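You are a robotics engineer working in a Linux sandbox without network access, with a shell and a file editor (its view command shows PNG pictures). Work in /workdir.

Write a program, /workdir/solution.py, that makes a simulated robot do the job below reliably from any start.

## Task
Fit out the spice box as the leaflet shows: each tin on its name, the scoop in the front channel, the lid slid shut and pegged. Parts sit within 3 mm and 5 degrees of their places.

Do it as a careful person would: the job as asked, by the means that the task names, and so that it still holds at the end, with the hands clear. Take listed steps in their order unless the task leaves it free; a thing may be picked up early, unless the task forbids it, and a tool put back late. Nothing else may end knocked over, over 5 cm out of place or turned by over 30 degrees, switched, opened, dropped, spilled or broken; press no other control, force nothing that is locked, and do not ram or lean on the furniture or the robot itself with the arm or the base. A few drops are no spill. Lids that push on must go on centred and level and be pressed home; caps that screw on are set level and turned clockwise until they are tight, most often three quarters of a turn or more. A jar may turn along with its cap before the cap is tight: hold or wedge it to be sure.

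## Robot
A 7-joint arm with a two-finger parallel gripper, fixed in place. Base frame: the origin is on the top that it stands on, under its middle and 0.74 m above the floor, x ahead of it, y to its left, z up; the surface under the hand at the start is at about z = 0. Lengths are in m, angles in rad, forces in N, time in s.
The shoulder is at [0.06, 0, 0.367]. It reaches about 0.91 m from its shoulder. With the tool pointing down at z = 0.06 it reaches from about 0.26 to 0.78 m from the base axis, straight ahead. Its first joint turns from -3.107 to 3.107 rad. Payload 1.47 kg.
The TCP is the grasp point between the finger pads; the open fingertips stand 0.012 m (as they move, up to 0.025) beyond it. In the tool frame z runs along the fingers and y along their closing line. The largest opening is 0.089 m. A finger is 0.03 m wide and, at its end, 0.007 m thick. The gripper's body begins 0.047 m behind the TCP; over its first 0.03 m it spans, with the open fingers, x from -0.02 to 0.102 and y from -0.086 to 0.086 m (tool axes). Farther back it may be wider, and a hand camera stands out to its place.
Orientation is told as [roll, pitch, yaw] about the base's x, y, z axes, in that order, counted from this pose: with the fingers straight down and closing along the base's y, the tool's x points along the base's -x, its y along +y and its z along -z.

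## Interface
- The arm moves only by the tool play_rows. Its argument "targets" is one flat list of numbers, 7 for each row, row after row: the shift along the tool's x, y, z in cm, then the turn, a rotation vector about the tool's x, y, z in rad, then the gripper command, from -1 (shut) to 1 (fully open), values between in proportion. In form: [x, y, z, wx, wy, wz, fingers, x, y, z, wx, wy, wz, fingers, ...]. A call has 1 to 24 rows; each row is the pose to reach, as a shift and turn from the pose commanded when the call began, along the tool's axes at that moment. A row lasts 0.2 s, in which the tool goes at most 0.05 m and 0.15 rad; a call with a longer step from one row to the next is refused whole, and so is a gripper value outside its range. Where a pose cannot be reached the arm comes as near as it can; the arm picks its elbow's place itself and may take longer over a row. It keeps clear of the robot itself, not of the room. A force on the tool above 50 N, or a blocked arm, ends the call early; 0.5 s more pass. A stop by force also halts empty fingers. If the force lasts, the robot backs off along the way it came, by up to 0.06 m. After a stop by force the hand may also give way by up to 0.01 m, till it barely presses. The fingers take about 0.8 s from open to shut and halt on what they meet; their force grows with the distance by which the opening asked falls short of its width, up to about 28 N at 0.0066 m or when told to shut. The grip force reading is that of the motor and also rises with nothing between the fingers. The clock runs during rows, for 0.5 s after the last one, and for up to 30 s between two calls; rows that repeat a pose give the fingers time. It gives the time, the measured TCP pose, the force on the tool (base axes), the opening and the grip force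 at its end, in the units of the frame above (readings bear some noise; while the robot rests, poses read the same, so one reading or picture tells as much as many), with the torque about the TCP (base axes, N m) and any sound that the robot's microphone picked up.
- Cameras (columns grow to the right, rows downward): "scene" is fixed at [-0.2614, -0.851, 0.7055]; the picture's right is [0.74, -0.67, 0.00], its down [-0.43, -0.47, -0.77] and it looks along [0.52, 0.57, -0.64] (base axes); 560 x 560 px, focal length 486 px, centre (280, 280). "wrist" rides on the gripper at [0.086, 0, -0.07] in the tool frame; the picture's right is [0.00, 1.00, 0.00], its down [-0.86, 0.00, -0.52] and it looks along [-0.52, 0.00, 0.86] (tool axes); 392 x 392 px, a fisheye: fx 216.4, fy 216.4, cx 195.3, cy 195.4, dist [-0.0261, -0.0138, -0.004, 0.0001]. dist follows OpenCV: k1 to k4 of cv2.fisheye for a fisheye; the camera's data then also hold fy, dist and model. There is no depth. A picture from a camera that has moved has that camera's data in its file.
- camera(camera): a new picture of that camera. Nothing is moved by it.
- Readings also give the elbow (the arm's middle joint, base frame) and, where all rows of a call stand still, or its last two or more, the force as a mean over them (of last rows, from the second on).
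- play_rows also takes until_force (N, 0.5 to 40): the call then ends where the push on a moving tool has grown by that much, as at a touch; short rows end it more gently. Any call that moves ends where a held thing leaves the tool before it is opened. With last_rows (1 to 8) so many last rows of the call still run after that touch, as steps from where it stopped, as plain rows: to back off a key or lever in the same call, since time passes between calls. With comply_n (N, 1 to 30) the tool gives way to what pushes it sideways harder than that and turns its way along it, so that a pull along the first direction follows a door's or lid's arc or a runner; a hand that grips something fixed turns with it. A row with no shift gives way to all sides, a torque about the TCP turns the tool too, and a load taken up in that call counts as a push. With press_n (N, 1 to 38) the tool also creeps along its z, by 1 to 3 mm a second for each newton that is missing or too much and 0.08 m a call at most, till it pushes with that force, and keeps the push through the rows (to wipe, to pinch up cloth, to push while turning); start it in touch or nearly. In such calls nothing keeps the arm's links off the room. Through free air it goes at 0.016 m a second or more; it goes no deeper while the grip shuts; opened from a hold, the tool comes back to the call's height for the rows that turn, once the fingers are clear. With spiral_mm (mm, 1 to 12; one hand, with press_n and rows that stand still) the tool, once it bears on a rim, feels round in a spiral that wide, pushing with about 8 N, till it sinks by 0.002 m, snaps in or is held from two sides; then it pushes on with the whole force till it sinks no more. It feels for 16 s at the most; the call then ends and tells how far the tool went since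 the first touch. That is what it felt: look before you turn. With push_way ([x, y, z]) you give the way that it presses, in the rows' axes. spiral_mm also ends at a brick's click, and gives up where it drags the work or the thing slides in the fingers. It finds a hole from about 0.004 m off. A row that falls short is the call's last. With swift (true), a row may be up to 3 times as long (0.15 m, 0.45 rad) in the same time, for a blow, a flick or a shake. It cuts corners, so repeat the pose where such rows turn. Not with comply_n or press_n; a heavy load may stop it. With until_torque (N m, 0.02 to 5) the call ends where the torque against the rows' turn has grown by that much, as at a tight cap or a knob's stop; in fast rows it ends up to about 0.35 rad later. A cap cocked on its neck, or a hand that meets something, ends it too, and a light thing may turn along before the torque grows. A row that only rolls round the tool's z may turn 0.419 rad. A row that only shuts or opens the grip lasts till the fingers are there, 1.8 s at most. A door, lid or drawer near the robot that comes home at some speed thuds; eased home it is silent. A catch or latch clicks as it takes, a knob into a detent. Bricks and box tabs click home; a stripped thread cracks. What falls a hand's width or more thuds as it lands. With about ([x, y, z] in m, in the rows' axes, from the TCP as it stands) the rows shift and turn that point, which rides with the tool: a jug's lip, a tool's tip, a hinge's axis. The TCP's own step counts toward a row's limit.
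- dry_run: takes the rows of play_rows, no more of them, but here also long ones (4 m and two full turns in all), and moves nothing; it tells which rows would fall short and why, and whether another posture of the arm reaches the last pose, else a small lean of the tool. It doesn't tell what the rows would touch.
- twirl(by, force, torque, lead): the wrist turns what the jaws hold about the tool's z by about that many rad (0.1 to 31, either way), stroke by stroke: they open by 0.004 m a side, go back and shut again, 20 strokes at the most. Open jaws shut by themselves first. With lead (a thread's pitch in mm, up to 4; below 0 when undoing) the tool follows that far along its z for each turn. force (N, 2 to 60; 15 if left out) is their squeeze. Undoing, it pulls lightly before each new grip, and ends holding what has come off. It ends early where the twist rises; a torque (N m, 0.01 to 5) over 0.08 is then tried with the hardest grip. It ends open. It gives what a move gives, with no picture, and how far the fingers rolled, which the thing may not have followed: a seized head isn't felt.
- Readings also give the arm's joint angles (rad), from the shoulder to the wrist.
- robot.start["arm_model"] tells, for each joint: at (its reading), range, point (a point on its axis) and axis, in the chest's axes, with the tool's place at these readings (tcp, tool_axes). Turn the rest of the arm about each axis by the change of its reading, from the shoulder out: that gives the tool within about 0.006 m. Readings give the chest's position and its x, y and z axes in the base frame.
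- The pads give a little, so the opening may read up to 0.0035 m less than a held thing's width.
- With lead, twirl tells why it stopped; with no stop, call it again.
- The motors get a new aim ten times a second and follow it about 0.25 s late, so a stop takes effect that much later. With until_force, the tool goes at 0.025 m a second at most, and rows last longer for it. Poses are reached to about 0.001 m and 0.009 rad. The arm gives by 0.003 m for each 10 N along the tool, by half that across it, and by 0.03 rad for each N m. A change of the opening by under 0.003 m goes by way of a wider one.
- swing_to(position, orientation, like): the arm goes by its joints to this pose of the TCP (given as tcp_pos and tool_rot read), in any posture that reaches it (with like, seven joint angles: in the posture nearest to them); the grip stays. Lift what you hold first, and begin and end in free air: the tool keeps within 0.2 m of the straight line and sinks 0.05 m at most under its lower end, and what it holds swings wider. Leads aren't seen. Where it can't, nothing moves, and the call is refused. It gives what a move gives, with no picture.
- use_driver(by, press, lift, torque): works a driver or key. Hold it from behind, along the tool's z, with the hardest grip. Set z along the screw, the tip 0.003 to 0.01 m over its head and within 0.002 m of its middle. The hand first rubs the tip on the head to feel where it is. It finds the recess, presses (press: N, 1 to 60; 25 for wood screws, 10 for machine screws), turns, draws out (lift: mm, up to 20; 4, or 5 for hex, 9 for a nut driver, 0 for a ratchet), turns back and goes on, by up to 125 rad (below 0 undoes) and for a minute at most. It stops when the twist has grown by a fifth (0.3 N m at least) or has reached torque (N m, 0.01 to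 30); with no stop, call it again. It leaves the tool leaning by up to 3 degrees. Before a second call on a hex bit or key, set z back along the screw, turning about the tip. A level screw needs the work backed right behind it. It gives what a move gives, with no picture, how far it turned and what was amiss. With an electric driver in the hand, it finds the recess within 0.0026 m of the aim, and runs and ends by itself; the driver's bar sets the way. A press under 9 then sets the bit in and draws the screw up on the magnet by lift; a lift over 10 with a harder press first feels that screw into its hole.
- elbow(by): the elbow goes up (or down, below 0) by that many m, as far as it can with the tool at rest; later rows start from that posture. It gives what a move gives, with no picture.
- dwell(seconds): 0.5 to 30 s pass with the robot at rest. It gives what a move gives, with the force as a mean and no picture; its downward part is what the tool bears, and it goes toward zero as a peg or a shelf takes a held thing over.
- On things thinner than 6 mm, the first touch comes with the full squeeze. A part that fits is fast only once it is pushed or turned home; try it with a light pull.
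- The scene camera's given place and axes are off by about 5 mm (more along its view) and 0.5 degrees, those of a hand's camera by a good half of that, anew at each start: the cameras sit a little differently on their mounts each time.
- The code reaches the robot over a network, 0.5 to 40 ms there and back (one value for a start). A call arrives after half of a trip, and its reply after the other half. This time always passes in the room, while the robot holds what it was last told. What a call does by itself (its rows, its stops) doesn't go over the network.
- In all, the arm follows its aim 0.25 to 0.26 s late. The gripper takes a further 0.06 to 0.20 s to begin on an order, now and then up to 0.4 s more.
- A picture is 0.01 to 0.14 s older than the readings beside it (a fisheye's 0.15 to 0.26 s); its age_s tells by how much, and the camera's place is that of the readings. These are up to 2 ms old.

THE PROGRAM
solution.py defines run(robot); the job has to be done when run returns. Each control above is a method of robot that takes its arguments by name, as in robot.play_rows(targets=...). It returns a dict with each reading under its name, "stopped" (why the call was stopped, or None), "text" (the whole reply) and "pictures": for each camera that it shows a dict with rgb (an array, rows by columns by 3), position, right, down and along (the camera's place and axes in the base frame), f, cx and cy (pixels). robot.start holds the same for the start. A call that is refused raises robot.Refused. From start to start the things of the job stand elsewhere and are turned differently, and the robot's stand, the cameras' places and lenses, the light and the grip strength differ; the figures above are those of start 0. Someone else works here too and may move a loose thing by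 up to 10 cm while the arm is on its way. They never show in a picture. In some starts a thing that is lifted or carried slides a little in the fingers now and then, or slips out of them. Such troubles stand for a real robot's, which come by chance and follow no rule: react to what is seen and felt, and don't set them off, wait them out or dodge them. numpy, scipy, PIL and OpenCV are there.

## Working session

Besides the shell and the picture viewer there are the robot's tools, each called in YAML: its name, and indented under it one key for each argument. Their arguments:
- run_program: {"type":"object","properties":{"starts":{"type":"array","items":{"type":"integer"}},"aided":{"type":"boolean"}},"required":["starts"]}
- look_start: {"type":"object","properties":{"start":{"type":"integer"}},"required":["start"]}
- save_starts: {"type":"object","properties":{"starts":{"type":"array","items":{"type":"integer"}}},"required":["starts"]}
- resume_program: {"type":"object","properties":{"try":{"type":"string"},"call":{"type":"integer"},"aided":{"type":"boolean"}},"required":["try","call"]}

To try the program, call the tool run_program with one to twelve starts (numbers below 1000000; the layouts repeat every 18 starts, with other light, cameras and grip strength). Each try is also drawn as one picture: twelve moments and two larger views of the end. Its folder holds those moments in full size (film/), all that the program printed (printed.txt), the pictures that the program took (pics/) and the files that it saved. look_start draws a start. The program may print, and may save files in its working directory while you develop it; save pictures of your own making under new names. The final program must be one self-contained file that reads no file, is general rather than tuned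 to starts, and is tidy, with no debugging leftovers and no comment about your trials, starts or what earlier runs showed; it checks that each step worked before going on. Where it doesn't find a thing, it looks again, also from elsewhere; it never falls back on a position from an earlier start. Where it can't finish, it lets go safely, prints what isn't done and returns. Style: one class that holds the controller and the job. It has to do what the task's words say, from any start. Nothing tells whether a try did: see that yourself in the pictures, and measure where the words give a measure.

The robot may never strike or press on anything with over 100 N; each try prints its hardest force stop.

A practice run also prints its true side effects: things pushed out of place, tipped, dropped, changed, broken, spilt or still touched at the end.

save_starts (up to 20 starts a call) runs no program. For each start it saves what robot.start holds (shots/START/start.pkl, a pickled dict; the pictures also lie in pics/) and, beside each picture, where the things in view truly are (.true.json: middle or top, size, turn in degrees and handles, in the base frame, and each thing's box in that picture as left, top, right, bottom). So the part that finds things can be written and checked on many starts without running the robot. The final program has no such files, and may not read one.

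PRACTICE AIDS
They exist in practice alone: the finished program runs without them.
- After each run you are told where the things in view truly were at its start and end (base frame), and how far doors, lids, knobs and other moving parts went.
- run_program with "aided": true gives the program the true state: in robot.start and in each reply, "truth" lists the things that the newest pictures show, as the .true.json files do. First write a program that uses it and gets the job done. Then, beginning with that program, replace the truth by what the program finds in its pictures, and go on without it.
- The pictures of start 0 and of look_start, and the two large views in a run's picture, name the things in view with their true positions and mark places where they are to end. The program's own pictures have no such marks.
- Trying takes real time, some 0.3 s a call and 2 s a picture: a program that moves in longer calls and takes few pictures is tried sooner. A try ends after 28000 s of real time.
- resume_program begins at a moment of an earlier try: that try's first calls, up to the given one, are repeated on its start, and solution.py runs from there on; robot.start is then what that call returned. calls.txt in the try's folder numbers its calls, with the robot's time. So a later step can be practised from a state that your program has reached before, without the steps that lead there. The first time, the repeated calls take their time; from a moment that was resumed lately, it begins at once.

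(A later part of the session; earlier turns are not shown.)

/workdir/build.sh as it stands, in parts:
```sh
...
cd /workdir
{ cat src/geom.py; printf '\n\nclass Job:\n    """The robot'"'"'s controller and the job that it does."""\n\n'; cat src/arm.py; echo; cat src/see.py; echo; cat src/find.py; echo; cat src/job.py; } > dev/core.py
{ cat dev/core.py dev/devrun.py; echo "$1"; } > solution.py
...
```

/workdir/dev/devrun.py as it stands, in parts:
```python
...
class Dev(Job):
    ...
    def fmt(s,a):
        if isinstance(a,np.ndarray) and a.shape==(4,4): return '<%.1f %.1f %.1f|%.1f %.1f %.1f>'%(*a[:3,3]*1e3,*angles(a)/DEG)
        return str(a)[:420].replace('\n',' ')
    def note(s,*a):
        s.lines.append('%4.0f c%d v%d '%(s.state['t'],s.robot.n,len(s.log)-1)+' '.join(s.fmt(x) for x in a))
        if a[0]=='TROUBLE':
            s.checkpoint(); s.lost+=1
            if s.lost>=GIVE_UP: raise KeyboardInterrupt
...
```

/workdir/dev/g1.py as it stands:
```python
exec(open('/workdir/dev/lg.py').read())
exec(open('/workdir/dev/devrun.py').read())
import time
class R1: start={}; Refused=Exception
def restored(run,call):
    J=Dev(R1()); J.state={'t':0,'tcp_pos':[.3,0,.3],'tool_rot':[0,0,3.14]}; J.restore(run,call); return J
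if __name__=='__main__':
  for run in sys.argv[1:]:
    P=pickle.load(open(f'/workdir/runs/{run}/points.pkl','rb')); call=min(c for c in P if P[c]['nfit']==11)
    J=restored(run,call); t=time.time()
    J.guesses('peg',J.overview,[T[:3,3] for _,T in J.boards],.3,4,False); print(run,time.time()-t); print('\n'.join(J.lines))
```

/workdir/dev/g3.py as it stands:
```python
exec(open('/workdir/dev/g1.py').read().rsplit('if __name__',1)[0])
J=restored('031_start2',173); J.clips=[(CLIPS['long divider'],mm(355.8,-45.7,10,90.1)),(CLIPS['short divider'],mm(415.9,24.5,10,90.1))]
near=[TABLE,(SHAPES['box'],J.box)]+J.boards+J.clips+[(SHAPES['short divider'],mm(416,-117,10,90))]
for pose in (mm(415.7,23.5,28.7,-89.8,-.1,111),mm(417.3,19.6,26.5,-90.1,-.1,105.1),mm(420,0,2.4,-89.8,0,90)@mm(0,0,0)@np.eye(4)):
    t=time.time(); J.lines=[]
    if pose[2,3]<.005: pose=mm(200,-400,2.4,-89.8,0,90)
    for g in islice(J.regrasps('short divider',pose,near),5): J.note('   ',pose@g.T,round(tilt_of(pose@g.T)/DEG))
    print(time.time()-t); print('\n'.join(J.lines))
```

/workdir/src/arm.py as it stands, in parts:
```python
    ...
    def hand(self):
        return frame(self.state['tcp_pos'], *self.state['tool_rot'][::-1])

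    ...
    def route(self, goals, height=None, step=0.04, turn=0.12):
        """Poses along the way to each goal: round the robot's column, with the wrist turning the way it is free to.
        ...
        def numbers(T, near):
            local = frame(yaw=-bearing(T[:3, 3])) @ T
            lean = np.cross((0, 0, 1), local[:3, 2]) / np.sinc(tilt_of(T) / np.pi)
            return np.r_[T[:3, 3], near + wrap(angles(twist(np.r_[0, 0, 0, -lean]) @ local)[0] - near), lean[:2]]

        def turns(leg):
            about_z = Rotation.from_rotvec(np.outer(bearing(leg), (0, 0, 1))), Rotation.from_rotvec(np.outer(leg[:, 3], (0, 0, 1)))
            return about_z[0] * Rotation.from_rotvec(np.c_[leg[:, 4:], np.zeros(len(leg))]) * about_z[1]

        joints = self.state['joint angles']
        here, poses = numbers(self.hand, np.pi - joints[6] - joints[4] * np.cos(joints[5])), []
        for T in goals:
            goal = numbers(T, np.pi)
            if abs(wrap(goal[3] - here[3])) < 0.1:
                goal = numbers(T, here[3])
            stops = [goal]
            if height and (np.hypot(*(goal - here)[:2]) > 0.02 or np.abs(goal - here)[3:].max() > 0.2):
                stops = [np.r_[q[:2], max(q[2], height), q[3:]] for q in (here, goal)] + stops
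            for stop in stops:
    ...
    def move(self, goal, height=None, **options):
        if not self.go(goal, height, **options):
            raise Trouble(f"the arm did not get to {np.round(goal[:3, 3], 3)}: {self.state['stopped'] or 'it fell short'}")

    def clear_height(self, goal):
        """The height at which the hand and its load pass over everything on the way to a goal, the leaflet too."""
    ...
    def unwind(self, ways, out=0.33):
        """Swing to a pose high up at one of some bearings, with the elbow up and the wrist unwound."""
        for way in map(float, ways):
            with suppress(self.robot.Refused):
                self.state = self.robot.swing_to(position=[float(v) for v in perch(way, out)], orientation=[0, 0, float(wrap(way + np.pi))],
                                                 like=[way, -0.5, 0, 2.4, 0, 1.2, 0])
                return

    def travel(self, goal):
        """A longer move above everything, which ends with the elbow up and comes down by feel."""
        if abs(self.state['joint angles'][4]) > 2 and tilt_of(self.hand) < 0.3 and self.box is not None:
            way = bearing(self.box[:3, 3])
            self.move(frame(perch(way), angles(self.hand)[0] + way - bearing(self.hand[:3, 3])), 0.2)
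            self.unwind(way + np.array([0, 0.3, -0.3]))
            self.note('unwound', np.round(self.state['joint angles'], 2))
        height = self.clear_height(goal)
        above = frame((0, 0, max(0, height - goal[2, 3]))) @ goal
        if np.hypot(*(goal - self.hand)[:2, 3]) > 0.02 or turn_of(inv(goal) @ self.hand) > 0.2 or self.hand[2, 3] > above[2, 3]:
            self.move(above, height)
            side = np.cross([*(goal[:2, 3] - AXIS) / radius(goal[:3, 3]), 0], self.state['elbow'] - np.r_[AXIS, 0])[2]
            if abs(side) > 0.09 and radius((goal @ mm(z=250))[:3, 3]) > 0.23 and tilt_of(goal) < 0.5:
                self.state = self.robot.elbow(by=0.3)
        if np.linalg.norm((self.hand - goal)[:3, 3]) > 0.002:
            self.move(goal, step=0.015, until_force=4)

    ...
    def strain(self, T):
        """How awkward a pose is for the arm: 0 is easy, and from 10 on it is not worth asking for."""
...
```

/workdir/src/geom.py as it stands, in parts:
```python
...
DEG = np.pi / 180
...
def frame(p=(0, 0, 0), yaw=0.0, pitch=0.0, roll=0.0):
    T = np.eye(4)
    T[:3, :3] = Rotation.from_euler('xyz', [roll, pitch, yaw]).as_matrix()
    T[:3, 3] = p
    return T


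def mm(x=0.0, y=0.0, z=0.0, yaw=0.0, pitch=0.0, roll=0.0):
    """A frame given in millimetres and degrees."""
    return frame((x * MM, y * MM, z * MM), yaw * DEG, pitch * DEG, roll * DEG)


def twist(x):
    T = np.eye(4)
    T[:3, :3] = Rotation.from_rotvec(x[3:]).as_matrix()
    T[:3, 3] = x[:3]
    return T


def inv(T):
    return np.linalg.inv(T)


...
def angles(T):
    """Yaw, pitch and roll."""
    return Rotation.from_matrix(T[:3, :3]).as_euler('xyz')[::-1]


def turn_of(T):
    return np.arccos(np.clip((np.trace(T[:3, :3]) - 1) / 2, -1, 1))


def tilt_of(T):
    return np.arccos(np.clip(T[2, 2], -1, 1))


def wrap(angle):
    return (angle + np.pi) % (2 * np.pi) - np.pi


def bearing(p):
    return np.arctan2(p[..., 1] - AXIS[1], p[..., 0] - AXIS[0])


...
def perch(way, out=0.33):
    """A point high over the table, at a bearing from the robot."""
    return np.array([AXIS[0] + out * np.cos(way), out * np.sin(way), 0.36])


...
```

```bash
cd /workdir; python - <<'E'
p='src/geom.py'; s=open(p).read()
s=s.replace('''def wrap(angle)''','''def lean_of(T):
    """The shortest turn from the vertical to a frame's z, as a rotation vector."""
    return np.cross((0, 0, 1), T[:3, 2]) / np.sinc(tilt_of(T) / np.pi)


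def righted(T):
    """A frame with its lean taken out."""
    return frame(T[:3, 3], angles(twist(np.r_[0, 0, 0, -lean_of(T)]) @ T)[0])


def wrap(angle)''')
open(p,'w').write(s)
p='src/arm.py'; s=open(p).read()
s=s.replace('''            lean = np.cross((0, 0, 1), local[:3, 2]) / np.sinc(tilt_of(T) / np.pi)
            return np.r_[T[:3, 3], near + wrap(angles(twist(np.r_[0, 0, 0, -lean]) @ local)[0] - near), lean[:2]]
''','''            return np.r_[T[:3, 3], near + wrap(angles(righted(local))[0] - near), lean_of(local)[:2]]
''')
s=s.replace("np.pi - joints[6] - joints[4] * np.cos(joints[5]))","np.pi - joints[4] - joints[6])")
s=s.replace('''        if abs(self.state['joint angles'][4]) > 2 and tilt_of(self.hand) < 0.3 and self.box is not None:
            way = bearing(self.box[:3, 3])
            self.move(frame(perch(way), angles(self.hand)[0] + way - bearing(self.hand[:3, 3])), 0.2)
            self.unwind(way + np.array([0, 0.3, -0.3]))
            self.note('unwound', np.round(self.state['joint angles'], 2))
''','''        if self.box is not None and turn_of(inv(goal) @ self.hand) > 0.2:
            self.straighten()
''')
s=s.replace('''    def travel(self, goal):''','''    def straighten(self):
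        """Bring a hand that leans far upright, and set the wrist right if it has flipped."""
        if tilt_of(self.hand) > 0.5:
            height = max(self.clear_height(righted(self.hand)), self.hand[2, 3])
            self.move(frame((0, 0, height - self.hand[2, 3])) @ righted(self.hand), height)
        if abs(self.state['joint angles'][4]) > 2:
            way = bearing(self.box[:3, 3])
            self.move(frame(perch(way), angles(righted(self.hand))[0] + way - bearing(self.hand[:3, 3])), 0.36)
            self.unwind(way + np.array([0, 0.3, -0.3]))
            self.note('unwound', np.round(self.state['joint angles'], 2))

    def travel(self, goal):''')
open(p,'w').write(s)
p='dev/devrun.py'; s=open(p).read()
s=s.replace("""        s.lines.append('%4.0f c%d v%d '%(s.state['t'],s.robot.n,len(s.log)-1)+' '.join(s.fmt(x) for x in a))""","""        if a[0] in ('grip','laid','STOP','hook') and tilt_of(s.hand)>0.3: a=a+('q',np.round(s.state['joint angles'],1))
        s.lines.append('%4.0f c%d v%d '%(s.state['t'],s.robot.n,len(s.log)-1)+' '.join(s.fmt(x) for x in a))""")
open(p,'w').write(s)
E
./build.sh; cat > dev/t5.py <<'E'
exec(open('/workdir/dev/g1.py').read().rsplit('if __name__',1)[0])
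J=restored('031_start2',173); J.state.update({'joint angles':[0,0,0,2.4,0,1,1.0]})
t=time.time(); r=J.route([mm(400,200,60,120,40,5)],0.15); print(time.time()-t,len(r))
for a,b in zip([J.hand]+r,r): print(fmt(b),round(turn_of(inv(a)@b),3),round(tilt_of(b)/DEG))
t=time.time(); print(J.strain(r[-1]),time.time()-t)
E
python dev/t5.py | awk 'NR%3==1'; python dev/g3.py | grep -v regrasp | head -20; ./build.sh "GIVE_UP=3; STOP_AT=2; RESUME=('031_start2',173); CLIPPED=[('long divider',mm(355.8,-45.7,10,90.1)),('short divider',mm(415.9,24.5,10,90.1))]"
```

```text
0.005109310150146484 15
<328.7 57.5 256.9|165.8 3.6 11.0> 0.111 12
<354.5 109.1 218.2|152.1 14.5 16.6> 0.111 22
<378.0 156.0 183.0|137.9 27.9 15.1> 0.111 31
<400.0 200.0 150.0|120.0 40.0 5.0> 0.111 40
<400.0 200.0 60.0|120.0 40.0 5.0> 0.0 40
1.6038892269134521
   0 c173 v-1     <395.1 31.5 39.0|90.2 -29.9 0.0> 30
   0 c173 v-1     <395.1 41.3 39.0|-89.8 -30.1 0.0> 30
   0 c173 v-1     <395.1 31.5 39.0|90.2 -29.9 0.0> 30
   0 c173 v-1     <395.1 41.3 39.0|-89.8 -30.1 0.0> 30
   0 c173 v-1     <395.1 31.5 39.0|-89.8 29.9 0.0> 30
1.4837286472320557
   0 c173 v-1     <396.1 31.9 40.7|89.9 -19.9 0.0> 20
   0 c173 v-1     <396.1 31.9 40.7|89.9 -19.9 0.0> 20
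   0 c173 v-1     <396.1 37.8 41.1|89.9 -29.9 0.0> 30
   0 c173 v-1     <396.1 37.5 41.1|-90.1 -30.1 0.0> 30
   0 c173 v-1     <396.1 31.9 40.7|-90.1 19.9 0.0> 20
0.3369591236114502
   0 c173 v-1     <178.0 -404.5 25.3|-89.8 -10.0 0.0> 10
   0 c173 v-1     <178.1 -414.7 23.9|-89.8 -10.0 0.0> 10
   0 c173 v-1     <177.9 -364.7 23.9|-89.8 -10.0 0.0> 10
   0 c173 v-1     <177.9 -378.5 25.3|-89.8 -10.0 0.0> 10
   0 c173 v-1     <178.0 -408.3 27.0|-89.8 -10.0 0.0> 10
```

resume_program:
  try: "031_start2"
  call: 173
  aided: true

```text
start 2: the program ran to its end; ended at 585 s after 167 calls; force stops 0; side effects: none; picture: runs/034_start2/film.png
truly, at the start (base frame, m): spice box middle [0.248, 0.191, 0.035], turned -178.0 degrees; long divider middle [0.356, -0.047, 0.032], turned -90.0 degrees; short divider middle [0.416, 0.023, 0.032], turned -90.0 degrees; short divider middle [0.416, -0.117, 0.032], turned -90.0 degrees; turmeric tin middle [0.271, 0.54, 0.033], turned -92.0 degrees; chilli tin middle [0.327, 0.435, 0.033], turned -110.0 degrees; cumin tin middle [0.297, 0.618, 0.033], turned -101.0 degrees; kokum tin middle [0.352, 0.513, 0.033], turned -119.0 degrees; salt tin middle [0.258, 0.451, 0.033], turned -33.0 degrees; coriander tin middle [0.378, 0.591, 0.033], turned -128.0 degrees; spice scoop middle [0.191, 0.566, 0.022], turned -108.0 degrees; sliding lid middle [0.219, -0.023, 0.024], turned -90.0 degrees; lid peg middle [0.223, -0.192, 0.018], turned 159.0 degrees; tin board middle [0.281, 0.537, 0.008], turned -108.0 degrees; spice box leaflet middle [0.565, 0.365, 0.133], turned -93.0 degrees
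truly, at the end (base frame, m): spice box middle [0.271, 0.242, 0.035], turned 140.0 degrees; long divider middle [0.263, 0.227, 0.032], turned -40.0 degrees; short divider middle [0.341, 0.295, 0.054], turned -130.0 degrees; short divider middle [0.284, 0.208, 0.032], turned 50.0 degrees; turmeric tin middle [0.271, 0.54, 0.033], turned -92.0 degrees; chilli tin middle [0.327, 0.435, 0.033], turned -110.0 degrees; cumin tin middle [0.297, 0.618, 0.033], turned -101.0 degrees; kokum tin middle [0.352, 0.513, 0.033], turned -119.0 degrees; salt tin middle [0.258, 0.451, 0.033], turned -33.0 degrees; coriander tin middle [0.378, 0.591, 0.033], turned -128.0 degrees; spice scoop middle [0.191, 0.566, 0.022], turned -108.0 degrees; sliding lid middle [0.219, -0.023, 0.024], turned -90.0 degrees; lid peg middle [0.223, -0.192, 0.018], turned 159.0 degrees; divider board middle [0.291, -0.047, 0.016], turned -90.0 degrees; spice box leaflet middle [0.565, 0.365, 0.133], turned -93.0 degrees; tin board middle [0.281, 0.537, 0.008], turned -108.0 degrees
Mishap: the fingers did not close on the short divider.
Mishap: found no way to take the short divider.
fitted 2
```

```bash
cd /workdir; cat > m.sh <<'E'
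#!/bin/bash
grep -v -E "UNREACH|guess|POINT|notches${2:+|$2}" /workdir/runs/$1*/notes.txt | sed -e 's/stopped in row //; s/; the commanded pose is now the measured one//; s/short divider/short/; s/long divider/long/' | awk '/regrasp/{r=$0;n++;next} {if(r){print r " #" n; r="";n=0} print}' | cut -c1-170
E
chmod +x m.sh; ./m.sh 034
```

```text
 243 c174 v-1 STOP 1: the held thing left the tool <416.5 46.3 99.8|89.7 -0.1 -0.2>
 261 c188 v3 spot short 0.43 <417.4 23.1 12.4|-89.8 0.0 90.0>
 261 c188 v3 inspect short 0.76 <415.5 23.3 28.1|-90.0 0.1 110.6>
 261 c188 v3 regrasp 12.7 <-8.1 17.1 15.6|151.6 10.1 108.0> 0.0429 0.0549 #1
 298 c197 v3 grip short 0.0426 <1.4 -0.1 -0.8|0.0 -0.4 0.1> True q [ 0.3  0.5 -0.4  2.5  1.3  0.7  0.3]
 301 c201 v3 park 10.4 0.3 <539.6 -36.4 17.3|80.0 0.0 110.0> <558.1 -49.5 28.1|-100.4 -30.4 0.7>
 324 c207 v3 laid <539.3 -36.3 18.2|80.3 -0.2 110.3> q [ 0.3  0.8 -0.2  1.9 -0.6  0.7 -0.8]
 348 c224 v7 spot short 0.88 <536.5 -34.2 2.4|81.2 0.0 90.0>
 348 c224 v7 regrasp 7.0 <-0.2 26.1 22.0|150.0 0.0 90.0> 0.044 0.056 #1
 377 c238 v7 grip short 0.0437 <-0.7 0.5 0.4|-0.3 -0.0 -0.3> False q [ 0.1  0.8  0.   1.9 -0.8  0.8 -0.7]
 379 c242 v7 park 4.9 10.0 <358.5 283.4 53.3|-129.9 -78.0 90.0> <357.9 317.0 59.4|50.1 48.0 0.0>
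 417 c256 v7 laid <355.5 279.1 55.2|-129.1 -78.0 89.3> q [ 1.   1.  -0.2  1.4  0.1  1.6  3. ]
 422 c260 v7 regrasp 1.8 <26.7 0.0 31.0|0.0 50.0 0.0> 0.0048 0.0348 #1
 454 c272 v7 grip short 0.0169 <-0.2 -2.5 -1.4|1.3 0.2 -0.7> False q [ 1.2  0.4 -0.   2.4 -1.2  0.8 -0.2]
 454 c272 v7 TROUBLE the fingers did not close on the short
 477 c290 v11 spot short 0.35 <320.6 246.2 10.0|140.9 0.0 0.0>
 477 c290 v11 inspect short 0.45 <321.5 244.8 3.8|140.4 2.0 1.4>
 477 c290 v11 TROUBLE found no way to take the short
 522 c296 v12 spot short 0.91 <415.9 -115.5 10.0|90.0 0.0 0.0>
 522 c297 v12 take short 0.0 <416.0 -93.5 60.0|90.0 0.0 0.0>
 527 c301 v13 spot short 0.92 <415.9 -115.6 10.0|89.9 0.0 0.0>
 543 c311 v13 grip short 0.0048 <0.5 -0.1 0.9|-0.1 0.1 -0.1> False
 554 c318 v14 truth [-1.2 -0.5  0. ] tilt 0 exp 0 w 4.8
 566 c325 v14 wall -0.6 -1.9
 574 c331 v14 down short <0.4 -0.1 38.4|0.1 0.0 -0.0>
 578 c333 v14 home <0.3 0.2 -0.6|0.1 0.0 -0.0>
 585 c340 v15 seated short 1.0 0.74 <0.6 -0.1 -0.1|0.1 0.0 0.0>
```

```bash
cd /workdir; ls; wc -l src/*.py dev/devrun.py; cat build.sh; cat m.sh
```

```text
__pycache__
build.sh
dev
m.sh
n.sh
pics
runs
shots
solution.py
src
src_v1
start0
v
   198 src/arm.py
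   270 src/find.py
   352 src/geom.py
   649 src/job.py
    83 src/m0.py
   258 src/see.py
    75 dev/devrun.py
  1885 total
#!/bin/bash
cd /workdir
{ cat src/geom.py; printf '\n\nclass Job:\n    """The robot'"'"'s controller and the job that it does."""\n\n'; cat src/arm.py; echo; cat src/see.py; echo; cat src/find.py; echo; cat src/job.py; } > dev/core.py
{ cat dev/core.py dev/devrun.py; echo "$1"; } > solution.py
python -m py_compile solution.py
#!/bin/bash
grep -v -E "UNREACH|guess|POINT|notches${2:+|$2}" /workdir/runs/$1*/notes.txt | sed -e 's/stopped in row //; s/; the commanded pose is now the measured one//; s/short divider/short/; s/long divider/long/' | awk '/regrasp/{r=$0;n++;next} {if(r){print r " #" n; r="";n=0} print}' | cut -c1-170
```

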